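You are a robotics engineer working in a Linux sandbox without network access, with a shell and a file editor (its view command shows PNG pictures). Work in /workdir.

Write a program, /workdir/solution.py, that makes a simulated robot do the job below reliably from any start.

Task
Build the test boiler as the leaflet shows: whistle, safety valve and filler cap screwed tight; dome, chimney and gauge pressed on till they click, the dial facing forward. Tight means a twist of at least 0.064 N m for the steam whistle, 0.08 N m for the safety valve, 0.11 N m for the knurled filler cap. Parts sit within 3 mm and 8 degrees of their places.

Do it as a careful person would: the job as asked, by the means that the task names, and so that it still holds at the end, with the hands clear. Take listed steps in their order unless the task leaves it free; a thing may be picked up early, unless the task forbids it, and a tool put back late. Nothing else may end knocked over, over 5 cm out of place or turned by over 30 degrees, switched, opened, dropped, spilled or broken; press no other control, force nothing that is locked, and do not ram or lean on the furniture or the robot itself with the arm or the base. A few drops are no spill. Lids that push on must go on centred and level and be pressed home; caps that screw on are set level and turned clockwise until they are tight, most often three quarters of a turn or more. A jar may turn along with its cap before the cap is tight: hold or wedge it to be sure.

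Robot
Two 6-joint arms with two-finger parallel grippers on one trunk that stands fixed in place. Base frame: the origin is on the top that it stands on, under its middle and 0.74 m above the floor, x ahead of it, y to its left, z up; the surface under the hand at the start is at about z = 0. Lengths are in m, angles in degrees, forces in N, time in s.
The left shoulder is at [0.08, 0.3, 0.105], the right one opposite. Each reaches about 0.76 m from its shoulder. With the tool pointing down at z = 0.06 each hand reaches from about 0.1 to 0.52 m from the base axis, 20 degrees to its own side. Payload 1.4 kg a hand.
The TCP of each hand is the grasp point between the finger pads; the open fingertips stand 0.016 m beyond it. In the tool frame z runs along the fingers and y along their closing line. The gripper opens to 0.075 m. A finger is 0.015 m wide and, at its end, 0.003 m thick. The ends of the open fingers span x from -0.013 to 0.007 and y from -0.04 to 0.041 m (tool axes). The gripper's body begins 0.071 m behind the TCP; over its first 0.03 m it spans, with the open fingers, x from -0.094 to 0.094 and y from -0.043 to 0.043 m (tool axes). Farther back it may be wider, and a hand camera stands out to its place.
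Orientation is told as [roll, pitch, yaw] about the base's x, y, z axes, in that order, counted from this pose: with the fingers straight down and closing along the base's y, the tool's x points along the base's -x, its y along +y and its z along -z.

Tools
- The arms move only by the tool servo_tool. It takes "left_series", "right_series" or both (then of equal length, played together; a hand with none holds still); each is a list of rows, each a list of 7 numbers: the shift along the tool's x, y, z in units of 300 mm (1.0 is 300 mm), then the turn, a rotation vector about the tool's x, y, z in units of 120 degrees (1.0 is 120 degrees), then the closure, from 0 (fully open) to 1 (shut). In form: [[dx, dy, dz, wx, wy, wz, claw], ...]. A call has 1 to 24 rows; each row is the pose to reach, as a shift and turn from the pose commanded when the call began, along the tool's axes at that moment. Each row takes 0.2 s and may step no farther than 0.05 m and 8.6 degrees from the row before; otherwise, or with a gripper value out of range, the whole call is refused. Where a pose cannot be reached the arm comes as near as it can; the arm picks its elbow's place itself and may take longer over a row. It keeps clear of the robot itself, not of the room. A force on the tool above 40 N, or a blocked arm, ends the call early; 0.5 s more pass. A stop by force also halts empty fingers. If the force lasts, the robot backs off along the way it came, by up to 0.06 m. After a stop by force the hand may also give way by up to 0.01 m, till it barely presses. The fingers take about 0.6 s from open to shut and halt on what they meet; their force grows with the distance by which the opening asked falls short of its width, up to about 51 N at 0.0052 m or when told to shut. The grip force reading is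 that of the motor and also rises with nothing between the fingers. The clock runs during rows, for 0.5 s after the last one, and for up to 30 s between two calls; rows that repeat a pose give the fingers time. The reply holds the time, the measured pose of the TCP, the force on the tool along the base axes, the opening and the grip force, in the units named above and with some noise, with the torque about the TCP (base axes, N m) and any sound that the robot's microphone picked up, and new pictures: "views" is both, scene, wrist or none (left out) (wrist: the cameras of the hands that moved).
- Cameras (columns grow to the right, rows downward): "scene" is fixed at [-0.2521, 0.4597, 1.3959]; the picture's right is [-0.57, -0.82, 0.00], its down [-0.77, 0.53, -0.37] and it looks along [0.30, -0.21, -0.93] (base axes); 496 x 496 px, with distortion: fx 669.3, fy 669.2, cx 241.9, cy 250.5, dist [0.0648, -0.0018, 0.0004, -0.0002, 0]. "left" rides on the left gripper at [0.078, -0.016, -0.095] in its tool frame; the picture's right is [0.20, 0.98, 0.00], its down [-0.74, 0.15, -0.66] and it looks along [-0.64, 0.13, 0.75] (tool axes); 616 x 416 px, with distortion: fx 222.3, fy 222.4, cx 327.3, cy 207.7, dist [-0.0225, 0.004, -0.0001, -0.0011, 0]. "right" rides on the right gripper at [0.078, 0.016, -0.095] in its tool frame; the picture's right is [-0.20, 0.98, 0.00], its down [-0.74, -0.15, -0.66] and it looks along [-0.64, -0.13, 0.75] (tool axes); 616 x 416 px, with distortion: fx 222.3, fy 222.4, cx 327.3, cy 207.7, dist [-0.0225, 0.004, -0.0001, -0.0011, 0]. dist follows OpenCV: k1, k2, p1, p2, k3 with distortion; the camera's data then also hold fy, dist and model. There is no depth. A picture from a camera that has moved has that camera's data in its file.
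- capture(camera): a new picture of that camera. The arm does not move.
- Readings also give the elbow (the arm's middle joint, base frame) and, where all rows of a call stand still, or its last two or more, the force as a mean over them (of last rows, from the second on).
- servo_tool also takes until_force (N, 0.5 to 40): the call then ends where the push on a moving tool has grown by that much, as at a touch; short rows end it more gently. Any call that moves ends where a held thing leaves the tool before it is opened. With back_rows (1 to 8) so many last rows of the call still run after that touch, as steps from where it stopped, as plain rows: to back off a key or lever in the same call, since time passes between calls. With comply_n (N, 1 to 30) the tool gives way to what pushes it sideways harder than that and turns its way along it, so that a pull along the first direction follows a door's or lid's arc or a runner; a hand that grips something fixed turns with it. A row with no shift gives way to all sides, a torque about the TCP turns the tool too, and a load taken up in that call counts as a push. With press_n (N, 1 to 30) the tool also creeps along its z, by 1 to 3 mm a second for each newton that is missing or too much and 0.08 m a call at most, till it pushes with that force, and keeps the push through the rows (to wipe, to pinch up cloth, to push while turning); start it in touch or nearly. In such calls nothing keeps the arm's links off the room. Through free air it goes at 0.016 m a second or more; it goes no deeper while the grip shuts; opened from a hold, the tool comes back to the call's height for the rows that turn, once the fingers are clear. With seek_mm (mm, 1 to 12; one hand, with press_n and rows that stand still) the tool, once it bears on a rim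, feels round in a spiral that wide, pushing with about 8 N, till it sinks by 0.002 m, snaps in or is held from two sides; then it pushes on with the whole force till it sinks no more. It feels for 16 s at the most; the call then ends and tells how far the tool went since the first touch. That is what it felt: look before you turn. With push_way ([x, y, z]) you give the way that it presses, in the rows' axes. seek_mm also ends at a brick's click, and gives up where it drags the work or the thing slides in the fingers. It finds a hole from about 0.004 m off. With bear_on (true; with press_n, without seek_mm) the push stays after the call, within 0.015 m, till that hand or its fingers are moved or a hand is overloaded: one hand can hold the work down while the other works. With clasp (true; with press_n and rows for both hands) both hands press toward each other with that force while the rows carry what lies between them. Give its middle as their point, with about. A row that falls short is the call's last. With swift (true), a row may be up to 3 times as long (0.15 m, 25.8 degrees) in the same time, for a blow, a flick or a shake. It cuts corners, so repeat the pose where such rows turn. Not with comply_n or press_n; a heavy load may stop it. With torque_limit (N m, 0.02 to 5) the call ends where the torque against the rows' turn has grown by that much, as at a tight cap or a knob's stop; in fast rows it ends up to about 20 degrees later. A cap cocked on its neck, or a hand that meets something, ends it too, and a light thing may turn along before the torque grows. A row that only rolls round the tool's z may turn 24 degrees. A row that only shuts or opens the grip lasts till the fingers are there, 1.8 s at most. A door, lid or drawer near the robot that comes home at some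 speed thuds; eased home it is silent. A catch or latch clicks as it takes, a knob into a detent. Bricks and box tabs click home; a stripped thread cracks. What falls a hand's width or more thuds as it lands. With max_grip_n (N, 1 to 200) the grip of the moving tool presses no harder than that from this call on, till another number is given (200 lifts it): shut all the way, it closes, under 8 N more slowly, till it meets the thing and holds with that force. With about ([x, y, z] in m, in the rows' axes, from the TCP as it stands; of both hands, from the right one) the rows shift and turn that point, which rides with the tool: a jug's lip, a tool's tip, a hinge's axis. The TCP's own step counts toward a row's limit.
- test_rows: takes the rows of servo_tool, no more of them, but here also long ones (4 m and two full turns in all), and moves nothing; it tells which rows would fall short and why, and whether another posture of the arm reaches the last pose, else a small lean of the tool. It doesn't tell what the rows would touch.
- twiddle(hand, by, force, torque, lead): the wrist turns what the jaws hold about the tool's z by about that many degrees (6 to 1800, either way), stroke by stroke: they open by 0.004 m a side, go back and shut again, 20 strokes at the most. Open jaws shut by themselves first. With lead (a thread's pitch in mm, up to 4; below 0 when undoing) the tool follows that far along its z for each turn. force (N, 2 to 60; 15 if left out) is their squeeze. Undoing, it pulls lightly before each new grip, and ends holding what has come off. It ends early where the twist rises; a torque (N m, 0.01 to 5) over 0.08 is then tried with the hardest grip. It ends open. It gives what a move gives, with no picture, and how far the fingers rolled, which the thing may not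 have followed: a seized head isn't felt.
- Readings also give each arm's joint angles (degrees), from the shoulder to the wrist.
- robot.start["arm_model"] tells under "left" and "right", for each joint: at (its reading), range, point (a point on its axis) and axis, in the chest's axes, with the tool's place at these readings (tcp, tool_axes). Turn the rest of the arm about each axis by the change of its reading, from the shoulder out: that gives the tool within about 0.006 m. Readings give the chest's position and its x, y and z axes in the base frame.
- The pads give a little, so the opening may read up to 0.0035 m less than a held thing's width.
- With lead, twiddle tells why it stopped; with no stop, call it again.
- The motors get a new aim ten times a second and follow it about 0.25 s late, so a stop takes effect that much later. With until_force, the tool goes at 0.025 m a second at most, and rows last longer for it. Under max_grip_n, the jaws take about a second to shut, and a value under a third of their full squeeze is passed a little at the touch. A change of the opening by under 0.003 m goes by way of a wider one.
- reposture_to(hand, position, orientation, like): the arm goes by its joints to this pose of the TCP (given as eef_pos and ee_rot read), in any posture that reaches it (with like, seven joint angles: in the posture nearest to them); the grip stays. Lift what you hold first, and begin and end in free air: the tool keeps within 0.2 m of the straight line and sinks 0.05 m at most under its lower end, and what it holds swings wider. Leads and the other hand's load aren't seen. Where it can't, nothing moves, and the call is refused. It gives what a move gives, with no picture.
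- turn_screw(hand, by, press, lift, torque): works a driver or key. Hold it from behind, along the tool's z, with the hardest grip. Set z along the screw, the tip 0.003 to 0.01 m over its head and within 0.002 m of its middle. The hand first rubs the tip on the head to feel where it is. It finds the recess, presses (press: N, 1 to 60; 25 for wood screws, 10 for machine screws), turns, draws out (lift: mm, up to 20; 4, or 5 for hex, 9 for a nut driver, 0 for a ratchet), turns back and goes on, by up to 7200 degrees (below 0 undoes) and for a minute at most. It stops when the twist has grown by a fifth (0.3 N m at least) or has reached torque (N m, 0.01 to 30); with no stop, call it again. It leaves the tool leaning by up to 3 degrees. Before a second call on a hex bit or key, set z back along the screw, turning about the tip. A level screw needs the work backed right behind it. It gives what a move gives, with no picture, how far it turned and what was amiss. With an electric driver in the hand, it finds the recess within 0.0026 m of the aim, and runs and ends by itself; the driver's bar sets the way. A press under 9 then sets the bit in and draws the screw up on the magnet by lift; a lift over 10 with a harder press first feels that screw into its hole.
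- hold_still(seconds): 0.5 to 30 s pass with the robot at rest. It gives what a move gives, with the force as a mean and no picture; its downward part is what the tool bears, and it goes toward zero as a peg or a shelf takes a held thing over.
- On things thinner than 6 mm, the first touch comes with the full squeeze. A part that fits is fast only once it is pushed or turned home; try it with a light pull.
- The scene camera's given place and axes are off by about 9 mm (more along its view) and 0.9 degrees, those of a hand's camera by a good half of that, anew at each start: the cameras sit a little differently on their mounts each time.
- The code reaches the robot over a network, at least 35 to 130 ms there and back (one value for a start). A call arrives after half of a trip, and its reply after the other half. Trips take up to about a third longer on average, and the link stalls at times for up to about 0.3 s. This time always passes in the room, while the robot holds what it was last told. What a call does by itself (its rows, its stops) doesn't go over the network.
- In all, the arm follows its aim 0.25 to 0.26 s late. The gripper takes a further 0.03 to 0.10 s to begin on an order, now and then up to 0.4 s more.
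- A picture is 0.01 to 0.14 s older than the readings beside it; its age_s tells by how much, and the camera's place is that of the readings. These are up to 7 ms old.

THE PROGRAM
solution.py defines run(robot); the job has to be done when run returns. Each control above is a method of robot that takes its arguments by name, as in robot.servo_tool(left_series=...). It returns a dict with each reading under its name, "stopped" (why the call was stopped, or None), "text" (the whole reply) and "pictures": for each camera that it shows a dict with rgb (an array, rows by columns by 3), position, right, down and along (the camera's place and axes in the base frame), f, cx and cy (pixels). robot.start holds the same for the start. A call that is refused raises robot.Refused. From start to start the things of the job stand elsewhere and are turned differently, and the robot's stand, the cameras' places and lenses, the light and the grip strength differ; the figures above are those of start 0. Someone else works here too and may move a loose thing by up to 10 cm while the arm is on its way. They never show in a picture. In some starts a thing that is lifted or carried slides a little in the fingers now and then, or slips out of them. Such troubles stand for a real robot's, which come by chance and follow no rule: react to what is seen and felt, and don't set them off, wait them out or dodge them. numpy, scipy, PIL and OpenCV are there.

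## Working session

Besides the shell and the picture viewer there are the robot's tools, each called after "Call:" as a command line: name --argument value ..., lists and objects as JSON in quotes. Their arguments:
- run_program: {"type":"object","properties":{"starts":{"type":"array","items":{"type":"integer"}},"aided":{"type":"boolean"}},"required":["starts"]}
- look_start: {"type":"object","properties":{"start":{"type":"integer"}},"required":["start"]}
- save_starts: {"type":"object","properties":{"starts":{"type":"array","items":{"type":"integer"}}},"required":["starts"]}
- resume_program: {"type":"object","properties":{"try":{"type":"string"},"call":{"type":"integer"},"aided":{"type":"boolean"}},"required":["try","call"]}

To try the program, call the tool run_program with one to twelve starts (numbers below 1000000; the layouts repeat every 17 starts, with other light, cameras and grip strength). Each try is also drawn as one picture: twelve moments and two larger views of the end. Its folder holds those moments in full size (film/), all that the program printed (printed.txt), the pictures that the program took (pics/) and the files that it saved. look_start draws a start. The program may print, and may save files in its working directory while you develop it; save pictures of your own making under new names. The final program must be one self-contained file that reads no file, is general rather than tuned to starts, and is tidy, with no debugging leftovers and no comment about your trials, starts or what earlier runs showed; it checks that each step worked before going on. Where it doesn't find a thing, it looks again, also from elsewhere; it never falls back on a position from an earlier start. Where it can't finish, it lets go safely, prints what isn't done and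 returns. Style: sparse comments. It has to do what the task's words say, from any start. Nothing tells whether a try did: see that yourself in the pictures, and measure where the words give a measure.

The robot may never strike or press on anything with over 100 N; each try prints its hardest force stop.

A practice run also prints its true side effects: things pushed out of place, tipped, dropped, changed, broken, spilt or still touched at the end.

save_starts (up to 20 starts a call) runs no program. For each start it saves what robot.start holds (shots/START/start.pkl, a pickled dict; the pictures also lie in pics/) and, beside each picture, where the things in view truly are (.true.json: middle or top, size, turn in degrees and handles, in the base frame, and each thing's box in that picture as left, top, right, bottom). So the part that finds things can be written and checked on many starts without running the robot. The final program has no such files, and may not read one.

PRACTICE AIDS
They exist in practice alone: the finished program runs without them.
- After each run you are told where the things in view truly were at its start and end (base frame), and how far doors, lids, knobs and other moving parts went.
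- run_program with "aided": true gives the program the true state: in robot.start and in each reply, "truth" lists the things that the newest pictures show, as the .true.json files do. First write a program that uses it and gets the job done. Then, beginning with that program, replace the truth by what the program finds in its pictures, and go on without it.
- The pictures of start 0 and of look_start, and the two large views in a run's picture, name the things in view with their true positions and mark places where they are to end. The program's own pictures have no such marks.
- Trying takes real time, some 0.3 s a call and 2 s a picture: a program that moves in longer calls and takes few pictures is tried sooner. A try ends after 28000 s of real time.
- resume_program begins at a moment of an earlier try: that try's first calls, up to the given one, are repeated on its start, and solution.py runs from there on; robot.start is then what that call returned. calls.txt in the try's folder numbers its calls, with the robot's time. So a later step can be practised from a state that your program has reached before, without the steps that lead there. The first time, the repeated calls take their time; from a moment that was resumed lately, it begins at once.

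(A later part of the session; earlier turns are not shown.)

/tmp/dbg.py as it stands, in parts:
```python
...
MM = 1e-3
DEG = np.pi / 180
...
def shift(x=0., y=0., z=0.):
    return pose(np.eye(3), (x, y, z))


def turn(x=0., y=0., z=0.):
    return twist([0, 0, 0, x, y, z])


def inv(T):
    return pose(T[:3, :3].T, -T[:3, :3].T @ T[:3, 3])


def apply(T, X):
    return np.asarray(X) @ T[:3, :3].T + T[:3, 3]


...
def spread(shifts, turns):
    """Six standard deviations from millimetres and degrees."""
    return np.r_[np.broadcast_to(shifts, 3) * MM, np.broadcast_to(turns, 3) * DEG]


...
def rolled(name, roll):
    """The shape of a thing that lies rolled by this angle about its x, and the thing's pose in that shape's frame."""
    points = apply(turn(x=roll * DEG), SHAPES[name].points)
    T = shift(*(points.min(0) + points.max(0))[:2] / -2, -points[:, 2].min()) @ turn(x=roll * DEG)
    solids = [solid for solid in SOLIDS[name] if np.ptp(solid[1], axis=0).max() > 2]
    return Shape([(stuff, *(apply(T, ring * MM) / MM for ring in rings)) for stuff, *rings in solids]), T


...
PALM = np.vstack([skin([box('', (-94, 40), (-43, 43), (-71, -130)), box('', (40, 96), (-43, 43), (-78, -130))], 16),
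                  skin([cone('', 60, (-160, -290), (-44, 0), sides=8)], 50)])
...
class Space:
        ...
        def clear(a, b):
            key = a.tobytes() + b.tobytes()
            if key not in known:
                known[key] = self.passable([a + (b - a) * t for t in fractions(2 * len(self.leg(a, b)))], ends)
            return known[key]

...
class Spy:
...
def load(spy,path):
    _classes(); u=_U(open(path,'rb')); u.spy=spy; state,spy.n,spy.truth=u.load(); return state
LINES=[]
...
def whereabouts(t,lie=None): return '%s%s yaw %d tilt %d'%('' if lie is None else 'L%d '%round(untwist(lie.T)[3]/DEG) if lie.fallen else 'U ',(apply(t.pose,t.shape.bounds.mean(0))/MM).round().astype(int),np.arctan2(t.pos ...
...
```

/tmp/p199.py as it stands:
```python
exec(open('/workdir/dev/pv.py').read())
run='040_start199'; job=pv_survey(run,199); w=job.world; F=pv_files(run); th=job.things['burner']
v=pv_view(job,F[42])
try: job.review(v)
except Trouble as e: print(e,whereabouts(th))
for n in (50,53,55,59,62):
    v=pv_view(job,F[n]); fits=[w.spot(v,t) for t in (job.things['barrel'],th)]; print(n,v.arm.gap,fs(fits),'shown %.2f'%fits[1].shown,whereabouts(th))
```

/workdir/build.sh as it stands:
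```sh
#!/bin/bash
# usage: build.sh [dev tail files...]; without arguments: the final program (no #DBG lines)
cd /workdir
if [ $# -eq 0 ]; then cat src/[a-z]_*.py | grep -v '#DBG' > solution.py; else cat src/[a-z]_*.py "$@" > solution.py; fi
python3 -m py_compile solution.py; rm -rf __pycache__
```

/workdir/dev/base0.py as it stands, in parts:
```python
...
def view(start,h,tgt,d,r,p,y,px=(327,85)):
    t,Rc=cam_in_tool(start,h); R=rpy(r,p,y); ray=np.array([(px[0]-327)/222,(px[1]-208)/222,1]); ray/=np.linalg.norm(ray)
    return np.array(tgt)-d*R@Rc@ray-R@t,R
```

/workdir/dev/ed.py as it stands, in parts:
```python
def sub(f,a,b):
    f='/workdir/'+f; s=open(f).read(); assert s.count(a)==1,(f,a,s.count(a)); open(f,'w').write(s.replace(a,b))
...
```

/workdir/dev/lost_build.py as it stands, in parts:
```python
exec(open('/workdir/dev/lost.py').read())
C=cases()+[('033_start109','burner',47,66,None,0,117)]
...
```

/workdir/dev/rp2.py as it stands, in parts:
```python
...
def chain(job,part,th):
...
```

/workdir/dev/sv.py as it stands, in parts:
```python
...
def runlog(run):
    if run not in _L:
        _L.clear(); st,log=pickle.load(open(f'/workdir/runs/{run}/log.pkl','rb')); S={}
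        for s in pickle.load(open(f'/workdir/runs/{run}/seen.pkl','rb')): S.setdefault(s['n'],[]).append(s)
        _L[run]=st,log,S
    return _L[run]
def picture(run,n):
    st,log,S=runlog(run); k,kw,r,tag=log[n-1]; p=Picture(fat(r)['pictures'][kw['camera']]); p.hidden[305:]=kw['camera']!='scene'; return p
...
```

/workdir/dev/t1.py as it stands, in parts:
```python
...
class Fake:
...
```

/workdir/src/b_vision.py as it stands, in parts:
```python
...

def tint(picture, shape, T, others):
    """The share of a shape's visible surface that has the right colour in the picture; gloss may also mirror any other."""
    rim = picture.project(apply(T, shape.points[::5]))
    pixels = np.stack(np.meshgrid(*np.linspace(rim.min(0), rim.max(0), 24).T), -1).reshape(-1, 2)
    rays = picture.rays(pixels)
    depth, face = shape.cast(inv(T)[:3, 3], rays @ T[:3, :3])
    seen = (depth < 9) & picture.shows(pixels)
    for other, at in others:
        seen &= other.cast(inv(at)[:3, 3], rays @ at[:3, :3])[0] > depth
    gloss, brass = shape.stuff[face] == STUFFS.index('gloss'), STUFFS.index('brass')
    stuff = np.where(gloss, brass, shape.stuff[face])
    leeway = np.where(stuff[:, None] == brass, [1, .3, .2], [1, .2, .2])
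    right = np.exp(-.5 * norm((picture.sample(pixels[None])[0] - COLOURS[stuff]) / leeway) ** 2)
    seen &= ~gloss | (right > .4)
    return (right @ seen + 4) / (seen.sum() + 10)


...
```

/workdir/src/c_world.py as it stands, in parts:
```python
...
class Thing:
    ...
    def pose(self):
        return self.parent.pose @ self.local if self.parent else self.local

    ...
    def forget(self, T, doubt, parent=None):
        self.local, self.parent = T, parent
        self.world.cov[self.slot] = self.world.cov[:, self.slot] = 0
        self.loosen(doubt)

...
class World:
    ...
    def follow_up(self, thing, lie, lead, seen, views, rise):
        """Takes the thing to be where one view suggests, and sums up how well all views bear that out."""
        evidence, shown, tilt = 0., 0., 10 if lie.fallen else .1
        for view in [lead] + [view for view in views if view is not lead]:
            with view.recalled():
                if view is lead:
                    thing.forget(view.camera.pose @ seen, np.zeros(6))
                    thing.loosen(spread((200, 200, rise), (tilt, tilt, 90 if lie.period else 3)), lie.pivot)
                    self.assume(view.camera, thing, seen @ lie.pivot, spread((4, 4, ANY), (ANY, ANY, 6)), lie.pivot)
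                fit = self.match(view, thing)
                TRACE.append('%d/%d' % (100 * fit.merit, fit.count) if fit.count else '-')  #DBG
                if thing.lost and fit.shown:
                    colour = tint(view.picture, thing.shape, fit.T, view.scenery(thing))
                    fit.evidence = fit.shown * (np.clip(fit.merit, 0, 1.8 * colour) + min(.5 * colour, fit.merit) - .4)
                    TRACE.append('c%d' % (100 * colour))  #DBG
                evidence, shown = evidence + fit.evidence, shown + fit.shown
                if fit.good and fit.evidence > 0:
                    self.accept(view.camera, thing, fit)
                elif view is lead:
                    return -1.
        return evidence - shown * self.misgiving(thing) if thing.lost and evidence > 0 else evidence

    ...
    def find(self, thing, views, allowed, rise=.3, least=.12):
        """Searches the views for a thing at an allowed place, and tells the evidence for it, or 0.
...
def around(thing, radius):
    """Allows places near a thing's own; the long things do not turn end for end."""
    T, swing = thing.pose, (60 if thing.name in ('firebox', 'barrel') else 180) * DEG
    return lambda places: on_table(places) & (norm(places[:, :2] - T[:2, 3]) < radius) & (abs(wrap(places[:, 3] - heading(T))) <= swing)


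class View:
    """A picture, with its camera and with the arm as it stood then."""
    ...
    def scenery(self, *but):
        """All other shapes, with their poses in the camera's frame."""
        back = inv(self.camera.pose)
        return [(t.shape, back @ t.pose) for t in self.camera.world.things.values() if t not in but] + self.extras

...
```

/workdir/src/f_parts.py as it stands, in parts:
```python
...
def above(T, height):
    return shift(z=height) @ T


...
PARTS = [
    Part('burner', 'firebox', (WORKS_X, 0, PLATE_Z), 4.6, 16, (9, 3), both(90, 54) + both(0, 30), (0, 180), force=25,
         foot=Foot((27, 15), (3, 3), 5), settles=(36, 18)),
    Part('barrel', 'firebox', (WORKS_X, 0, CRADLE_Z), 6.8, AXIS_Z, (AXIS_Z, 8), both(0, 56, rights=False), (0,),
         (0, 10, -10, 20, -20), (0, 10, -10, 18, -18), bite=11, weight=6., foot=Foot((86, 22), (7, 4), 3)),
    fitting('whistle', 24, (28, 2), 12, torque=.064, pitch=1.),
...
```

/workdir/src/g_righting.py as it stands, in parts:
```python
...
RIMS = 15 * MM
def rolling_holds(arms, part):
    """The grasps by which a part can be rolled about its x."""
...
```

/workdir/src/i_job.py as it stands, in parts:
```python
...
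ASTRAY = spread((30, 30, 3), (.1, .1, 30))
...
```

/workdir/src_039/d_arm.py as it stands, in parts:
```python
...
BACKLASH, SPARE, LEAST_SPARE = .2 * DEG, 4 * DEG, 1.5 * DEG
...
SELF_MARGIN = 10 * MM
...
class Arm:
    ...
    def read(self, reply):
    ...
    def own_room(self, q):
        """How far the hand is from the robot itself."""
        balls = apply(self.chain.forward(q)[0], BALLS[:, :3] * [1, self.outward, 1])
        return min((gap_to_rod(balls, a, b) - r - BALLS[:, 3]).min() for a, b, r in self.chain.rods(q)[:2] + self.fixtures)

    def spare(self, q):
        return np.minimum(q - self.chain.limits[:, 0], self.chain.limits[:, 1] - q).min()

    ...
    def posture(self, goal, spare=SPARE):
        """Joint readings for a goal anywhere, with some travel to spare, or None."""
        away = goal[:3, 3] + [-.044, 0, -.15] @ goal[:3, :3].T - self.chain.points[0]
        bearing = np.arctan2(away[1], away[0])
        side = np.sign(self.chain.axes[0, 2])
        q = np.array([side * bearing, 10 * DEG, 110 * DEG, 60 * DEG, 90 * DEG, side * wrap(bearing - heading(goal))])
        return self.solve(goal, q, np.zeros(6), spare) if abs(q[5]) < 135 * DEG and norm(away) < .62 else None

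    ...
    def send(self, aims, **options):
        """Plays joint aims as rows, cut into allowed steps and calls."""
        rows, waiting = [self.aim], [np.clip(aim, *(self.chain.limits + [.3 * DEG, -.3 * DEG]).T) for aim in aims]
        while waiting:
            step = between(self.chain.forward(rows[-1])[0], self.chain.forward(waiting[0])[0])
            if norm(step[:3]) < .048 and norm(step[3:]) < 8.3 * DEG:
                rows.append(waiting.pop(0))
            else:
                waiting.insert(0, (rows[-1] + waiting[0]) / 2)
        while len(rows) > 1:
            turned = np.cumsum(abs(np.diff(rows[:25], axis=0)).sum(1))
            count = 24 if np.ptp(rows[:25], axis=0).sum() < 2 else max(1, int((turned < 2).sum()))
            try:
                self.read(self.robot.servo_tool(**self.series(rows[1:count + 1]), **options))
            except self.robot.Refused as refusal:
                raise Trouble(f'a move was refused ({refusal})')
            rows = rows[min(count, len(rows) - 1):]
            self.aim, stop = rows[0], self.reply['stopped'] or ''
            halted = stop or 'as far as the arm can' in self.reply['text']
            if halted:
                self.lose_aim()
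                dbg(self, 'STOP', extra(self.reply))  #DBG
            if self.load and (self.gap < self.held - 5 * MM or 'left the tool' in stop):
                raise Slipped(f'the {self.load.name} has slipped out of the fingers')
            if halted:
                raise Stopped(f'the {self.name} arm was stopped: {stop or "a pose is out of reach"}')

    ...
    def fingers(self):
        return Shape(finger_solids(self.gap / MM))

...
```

```bash
cd /workdir && export OMP_NUM_THREADS=1 && cat > /tmp/e9.py <<'E'
exec(open('/workdir/dev/ed.py').read())
sub('src/b_vision.py','''def tint(picture, shape, T, others):
    """The share of a shape's visible surface that has the right colour in the picture; gloss may also mirror any other."""''','''def tint(picture, shape, T, others, up):
    """The share of a shape's visible surface that has the right colour in the picture; level brass may mirror any other."""''')
sub('src/b_vision.py','''    seen &= ~gloss | (right > .4)
''','''    mirror = gloss | (stuff == brass) & (shape.normals[face] @ up > .9)
    seen &= ~mirror | (right > .4)
''')
sub('src/c_world.py','''tint(view.picture, thing.shape, fit.T, view.scenery(thing))''','''tint(view.picture, thing.shape, fit.T, view.scenery(thing), thing.pose[2, :3])''')
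E
python3 /tmp/e9.py; cat > /tmp/q1.py <<'E'
exec(open('/workdir/dev/lost.py').read())
run='042_start103'; st,log,S=runlog(run); spy=Spy(Fake(st)); job,_=load(spy,f'/workdir/runs/{run}/burner_dropped0.ck'); w=job.world; views=[]
for n,(k,kw,r,tag) in enumerate(log,1):
    if k=='servo_tool': r0=r
    if k=='capture' and 128<n<=144:
        arm=job.arms[kw['camera']=='right']; arm.read(r0); pic=picture(run,n)
        arm.view=View(arm.camera,pic,[(arm.fingers(),inv(arm.camera.local))]); views.append(arm.view); print(n,end=' ')
th=job.things['burner']; th.jolt=None; th.lost=True; th.forget(shift(.142,.498,.004),ASTRAY); LINES.clear()
print(w.find(th,views[:3],around(th,.195),4,0.),whereabouts(th)); print('\n'.join(sorted(LINES,key=lambda l:-float(l.split('ev ')[1].split()[0]))[:6]))
E
cat > /tmp/q2.py <<'E'
exec(open('/workdir/dev/lost.py').read())
run='042_start106'; st,log,S=runlog(run); spy=Spy(Fake(st)); job,_=load(spy,f'/workdir/runs/{run}/burner_dropped0.ck'); w=job.world
th=job.things['burner']; part=PARTS[0]; arm=job.arms[0]; print(arm.chain.points[0],SELF_MARGIN,LEAST_SPARE/DEG)
for roll in (166,-166):
    T=shift(.102,.415,.004)@turn(z=140*DEG)@rolled('burner',roll)[1]; th.forget(T,spread(1,1))
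    for h in rolling_holds([arm],part):
        g=T@h.grasp; hr=(apply(g,PALM)[:,2].min()-RIMS)/MM
        if g[2,2]<-.5 and hr>0:
            o=[]
            for G in (g,above(g,.015)):
                q=arm.posture(G,LEAST_SPARE); o.append(None if q is None else (round(arm.own_room(q)/MM),round(arm.spare(q)/DEG),round(q[5]/DEG)))
            if any(o): print(roll,round(h.side.yaw/DEG),g[:3,2].round(2),round(hr),o)
E
(timeout 200 python3 /tmp/q1.py > /tmp/o1.txt 2>&1 &); timeout 100 python3 /tmp/q2.py; grep -n "def own_room" -A22 src/d_arm.py; sleep 50; cat /tmp/o1.txt
```

```text
[0.06 0.3  0.06] 0.01 1.5
166 90 [ 0.21  0.25 -0.95] 48 [(-54, 7, 111), (-46, 7, 111)]
166 90 [ 0.26  0.31 -0.91] 38 [(-60, 10, 91), (-48, 7, 91)]
166 270 [ 0.16  0.19 -0.97] 64 [(-41, 24, -20), (-36, 27, -20)]
166 270 [ 0.1   0.12 -0.99] 74 [(-38, 26, -18), (-32, 29, -18)]
166 270 [ 0.04  0.05 -1.  ] 80 [(-33, 29, -17), (-26, 27, -17)]
166 270 [-0.01 -0.01 -1.  ] 81 [(-26, 30, -15), (-20, 26, -15)]
166 270 [-0.07 -0.08 -0.99] 73 [(-19, 28, -14), (-13, 24, -14)]
166 270 [-0.12 -0.15 -0.98] 64 [(-11, 26, -13), (-7, 22, -13)]
166 270 [-0.18 -0.21 -0.96] 54 [(-4, 24, -12), (-1, 20, -12)]
166 270 [-0.23 -0.27 -0.93] 44 [(2, 22, -11), (4, 18, -11)]
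166 270 [-0.28 -0.34 -0.9 ] 33 [(8, 20, -10), (9, 16, -10)]
166 270 [-0.33 -0.39 -0.86] 23 [(13, 17, -9), (13, 13, -9)]
166 270 [-0.38 -0.45 -0.81] 12 [(17, 14, -8), (17, 11, -8)]
166 270 [-0.42 -0.5  -0.75] 1 [(21, 12, -8), (20, 8, -8)]
166 270 [ 0.4   0.48 -0.78] 9 [(-9, 13, -42), (-12, 17, -42)]
166 270 [ 0.36  0.43 -0.83] 21 [(-16, 15, -34), (-22, 18, -34)]
166 270 [ 0.31  0.37 -0.87] 32 [(-26, 17, -29), (-29, 20, -29)]
166 270 [ 0.26  0.31 -0.91] 43 [(-34, 19, -26), (-35, 22, -25)]
166 270 [ 0.21  0.25 -0.95] 54 [(-39, 21, -23), (-37, 25, -23)]
166 0 [ 0.16  0.19 -0.97] 70 [(-26, 21, 39), (-26, 24, 39)]
166 180 [ 0.16  0.19 -0.97] 70 [(-36, 17, -87), (-29, 20, -87)]
-166 90 [ 0.23  0.27 -0.93] 44 [(-57, 11, 102), (-44, 8, 103)]
-166 270 [-0.16 -0.19 -0.97] 58 [(-8, 25, -12), (-4, 21, -12)]
-166 270 [-0.21 -0.25 -0.95] 48 [(-1, 23, -11), (2, 19, -11)]
-166 270 [-0.26 -0.31 -0.91] 38 [(5, 21, -10), (7, 17, -10)]
-166 270 [-0.31 -0.37 -0.87] 27 [(10, 18, -10), (11, 14, -10)]
-166 270 [-0.36 -0.43 -0.83] 16 [(15, 16, -9), (15, 12, -9)]
-166 270 [-0.4  -0.48 -0.78] 5 [(19, 13, -8), (19, 10, -8)]
-166 270 [ 0.42  0.5  -0.75] 5 [(-11, 13, -46), (-8, 16, -46)]
-166 270 [ 0.38  0.45 -0.81] 16 [(-12, 14, -37), (-17, 18, -37)]
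-166 270 [ 0.33  0.39 -0.86] 28 [(-22, 16, -31), (-26, 19, -31)]
-166 270 [ 0.28  0.34 -0.9 ] 39 [(-31, 18, -27), (-33, 21, -27)]
-166 270 [ 0.23  0.27 -0.93] 50 [(-37, 20, -24), (-36, 24, -24)]
-166 270 [ 0.18  0.21 -0.96] 60 [(-41, 23, -21), (-36, 26, -21)]
-166 270 [ 0.12  0.15 -0.98] 70 [(-40, 25, -19), (-34, 28, -19)]
-166 270 [ 0.07  0.08 -0.99] 78 [(-35, 28, -17), (-29, 28, -17)]
-166 270 [ 0.01  0.01 -1.  ] 82 [(-29, 31, -16), (-23, 26, -16)]
-166 270 [-0.04 -0.05 -1.  ] 76 [(-22, 29, -15), (-16, 25, -15)]
-166 270 [-0.1  -0.12 -0.99] 67 [(-15, 27, -13), (-10, 23, -13)]
-166 0 [-0.16 -0.19 -0.97] 70 [(-24, 23, 61), (-21, 18, 61)]
-166 180 [-0.16 -0.19 -0.97] 70 [(-26, 20, -89), (-27, 15, -89)]
152:    def own_room(self, q):
153-        """How far the hand is from the robot itself."""
154-        balls = apply(self.chain.forward(q)[0], BALLS[:, :3] * [1, self.outward, 1])
155-        return min((gap_to_rod(balls, a, b) - r - BALLS[:, 3]).min() for a, b, r in self.chain.rods(q)[:2] + self.fixtures)
156-
157-    def spare(self, q):
158-        return np.minimum(q - self.chain.limits[:, 0], self.chain.limits[:, 1] - q).min()
159-
160-    def solve(self, goal, q, slack=None, margin=DEG):
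161-        """Joint readings near q at which the tool truly is at the goal, or None."""
162-        for leeway in (-10 * DEG, -10 * DEG, margin):
163-            flaw = inv(self.bent(q, self.slack if slack is None else slack)[0]) @ self.chain.forward(q)[0]
164-            q = self.chain.inverse(goal @ flaw, q, leeway)
165-            if q is None:
166-                break
167-        return q
168-
169-    def posture(self, goal, spare=SPARE):
170-        """Joint readings for a goal anywhere, with some travel to spare, or None."""
171-        away = goal[:3, 3] + [-.044, 0, -.15] @ goal[:3, :3].T - self.chain.points[0]
172-        bearing = np.arctan2(away[1], away[0])
173-        side = np.sign(self.chain.axes[0, 2])
174-        q = np.array([side * bearing, 10 * DEG, 110 * DEG, 60 * DEG, 90 * DEG, side * wrap(bearing - heading(goal))])
```

```bash
sleep 20; cat /tmp/o1.txt
```

```text
131 135 138 141 144 0.3896842123191083 [127 503  20] yaw -139 tilt 83
 lead burner 0.48 L90 [127 503  20] yaw -139 tilt 83 ev 0.39 57/298 c53 22/326 c51 34/246 c53 old2
 lead burner 0.72 L90 [133 508  18] yaw -139 tilt 84 ev 0.33 32/236 c53 43/244 c58 27/321 c52 old3
 lead burner 0.47 L60 [140 498  26] yaw -139 tilt 88 ev 0.18 34/205 c42 39/308 c47 22/345 c48 old2
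 lead burner 0.72 L90 [141 501  17] yaw 40 tilt 93 ev 0.14 39/346 c54 35/304 c64 12/352 c53 old1
 lead burner 0.51 L120 [139 505  16] yaw 40 tilt 94 ev 0.13 37/345 c44 35/302 c64 15/359 c53 old1
 lead burner 0.47 L90 [149 516  18] yaw -139 tilt 82 ev 0.09 36/227 c53 38/177 c53 14/270 c53 old1
```

```bash
cd /workdir && for r in 032_start87 032_start92 036_start140 039_start193; do echo "== $r"; grep -v "^n[0-9]\|^ lead" runs/$r/printed.txt | cut -c1-120 | head -6; done; sed -n 212,228p src/a_shapes.py; python3 - <<'E'
import cv2,numpy as np,glob
ims=[]
for r in ('032_start87','032_start92','036_start140','039_start193'):
    f=cv2.imread(f'runs/{r}/film.png'); print(f.shape); h,w=f.shape[:2]; ims.append(cv2.resize(f[int(h*.55):,:w//2],(500,400)))
cv2.imwrite('v/a.png',np.vstack([np.hstack(ims[:2]),np.hstack(ims[2:])]))
E
```

```text
== 032_start87
the burner has slipped out of the fingers
the barrel has slipped out of the fingers
moved: cap
the boiler is built
== 032_start92
the barrel has slipped out of the fingers
the firebox is not where it was
the gauge does not click
the gauge does not click
the gauge does not click
the gauge does not click
== 036_start140
the barrel has slipped out of the fingers
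the boiler is built
== 039_start193
the barrel has slipped out of the fingers
the boiler is built
                     cone('brass', 7.8, (48, 51.8), POST_AT), cone('brass', 3.45, (51.8, 58.3), POST_AT),
                     cone('brass', (3.45, 2.4), (58.3, 60), POST_AT)]


def barrel_solids():
    shell = [('copper', 27.85, (-62.1, 102)), ('copper', (27.85, 25), (102, 105)), ('black', 27.6, (-104, -66.1))]
    shell += [('brass', 28.2, (x - 2, x + 2)) for x in (-64.1, -22, 22, 66)]
    solids = [cone(*ring, at=(0, AXIS_Z), axis=0, sides=40) for ring in shell]
    solids.append(box('black', (-85.2, 85.2), (-21.3, 21.3), (0, 17)))
    for name, (x, radius, length, bush) in STUDS.items():
        stud, bevel = ('copper', 1.5) if radius > 6 else ('brass', .7)
        top = BUSH_Z + length
        solids += [cone('black' if name == 'chimney' else 'brass', bush, (57, BUSH_Z), (x, 0)),
                   cone(stud, radius, (BUSH_Z, top - 2.6), (x, 0)), cone(stud, (radius, radius - bevel), (top - 2.6, top), (x, 0))]
    return solids


(1000, 1280, 3)
(1000, 1280, 3)
(1000, 1280, 3)
(1000, 1280, 3)
```

View /workdir/v/a.png

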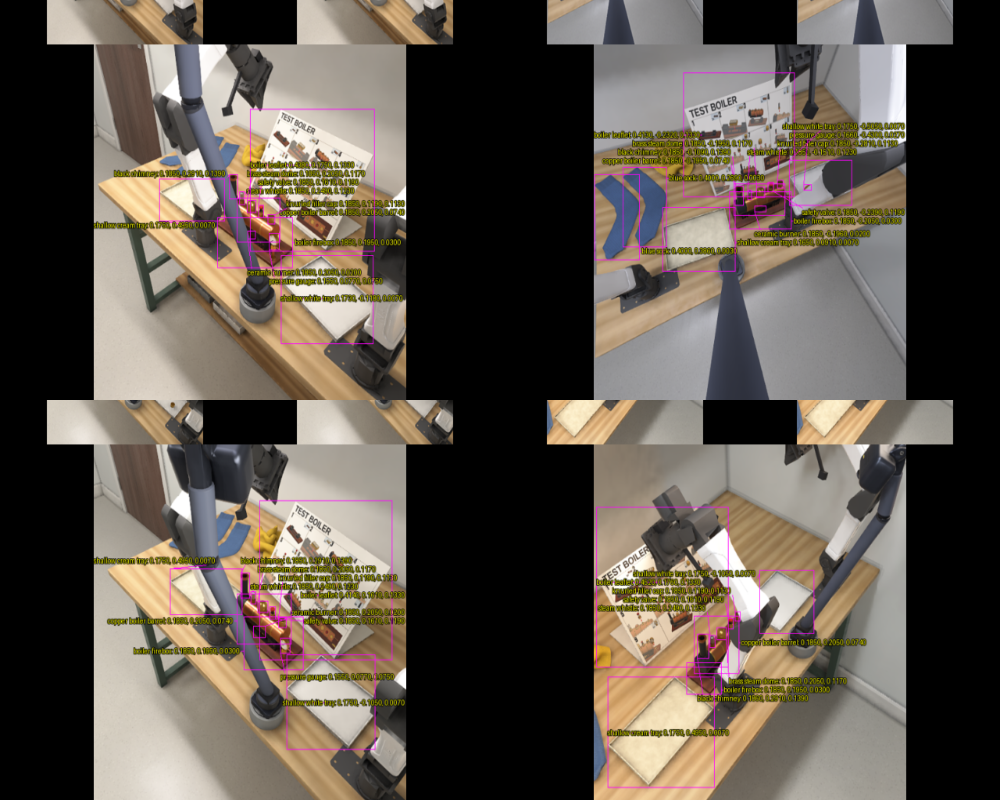

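```bash
cd /workdir && export OMP_NUM_THREADS=1 && sed -i "s/'shown %.2f'%fits\[1\].shown/'hidden %.2f'%w.hidden(v,th)/" /tmp/p199.py && (timeout 200 python3 /tmp/p199.py > /tmp/o1.txt 2>&1 &) ; ./build.sh dev/harness.py; timeout 400 python3 dev/dry.py 66 68:slip@cap,stop@dome 2>&1 | tail -6 | cut -c1-200; cat /tmp/o1.txt; ./build.sh && python3 dev/lint.py; wc -l solution.py; cp solution.py final_043.py; rm -rf src_043; cp -r src src_043
```

```text
the boiler is built
66 t964 pics 111 cpu 34 ['corner [1 1] 10', 'corner [1 1] 10', 'sweep 57 137 217', 'sweep 62 92 202', 'sweep 47 77 107'] | ['gauge [ 0. 0. 40.1 0. 180. 0. ] 0 relay']
the cap has slipped out of the fingers
the boiler is built
68:slip@cap,stop@dome t917 pics 115 cpu 30 ['corner [ 1 -1] 10', 'corner [-1 -1] 7', 'sweep 22 122 142', 'sweep 57 137 217', 'sweep 237 317 397'] | []
moved: burner [154 115  12] yaw 96 tilt 0
50 0.07200000000000001 [0.33 n1962 s0.9] [0.44 n314 s0.9] hidden 0.41 [152 116  13] yaw 96 tilt 0
53 0.07200000000000001 [0.28 n1670 s1.1] [0.32 n246 s0.8] hidden 0.62 [154 116  13] yaw 96 tilt 0
55 0.07200000000000001 [0.26 n1508 s0.9] [0.19 n142 s0.3] hidden 0.79 [153 116  13] yaw 96 tilt 0
59 0.07200000000000001 [0.26 n1521 s1.5] [0.17 n139 s0.3 BAD] hidden 0.79 [153 117  13] yaw 96 tilt 0
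62 0.07200000000000001 [0.33 n1993 s2.1] [0.45 n335 s0.4] hidden 0.39 [154 116  13] yaw 96 tilt 0
unused []
attrs never read []
undefined []
lines 2335 longest 136 open/pickle []
2335 solution.py
```

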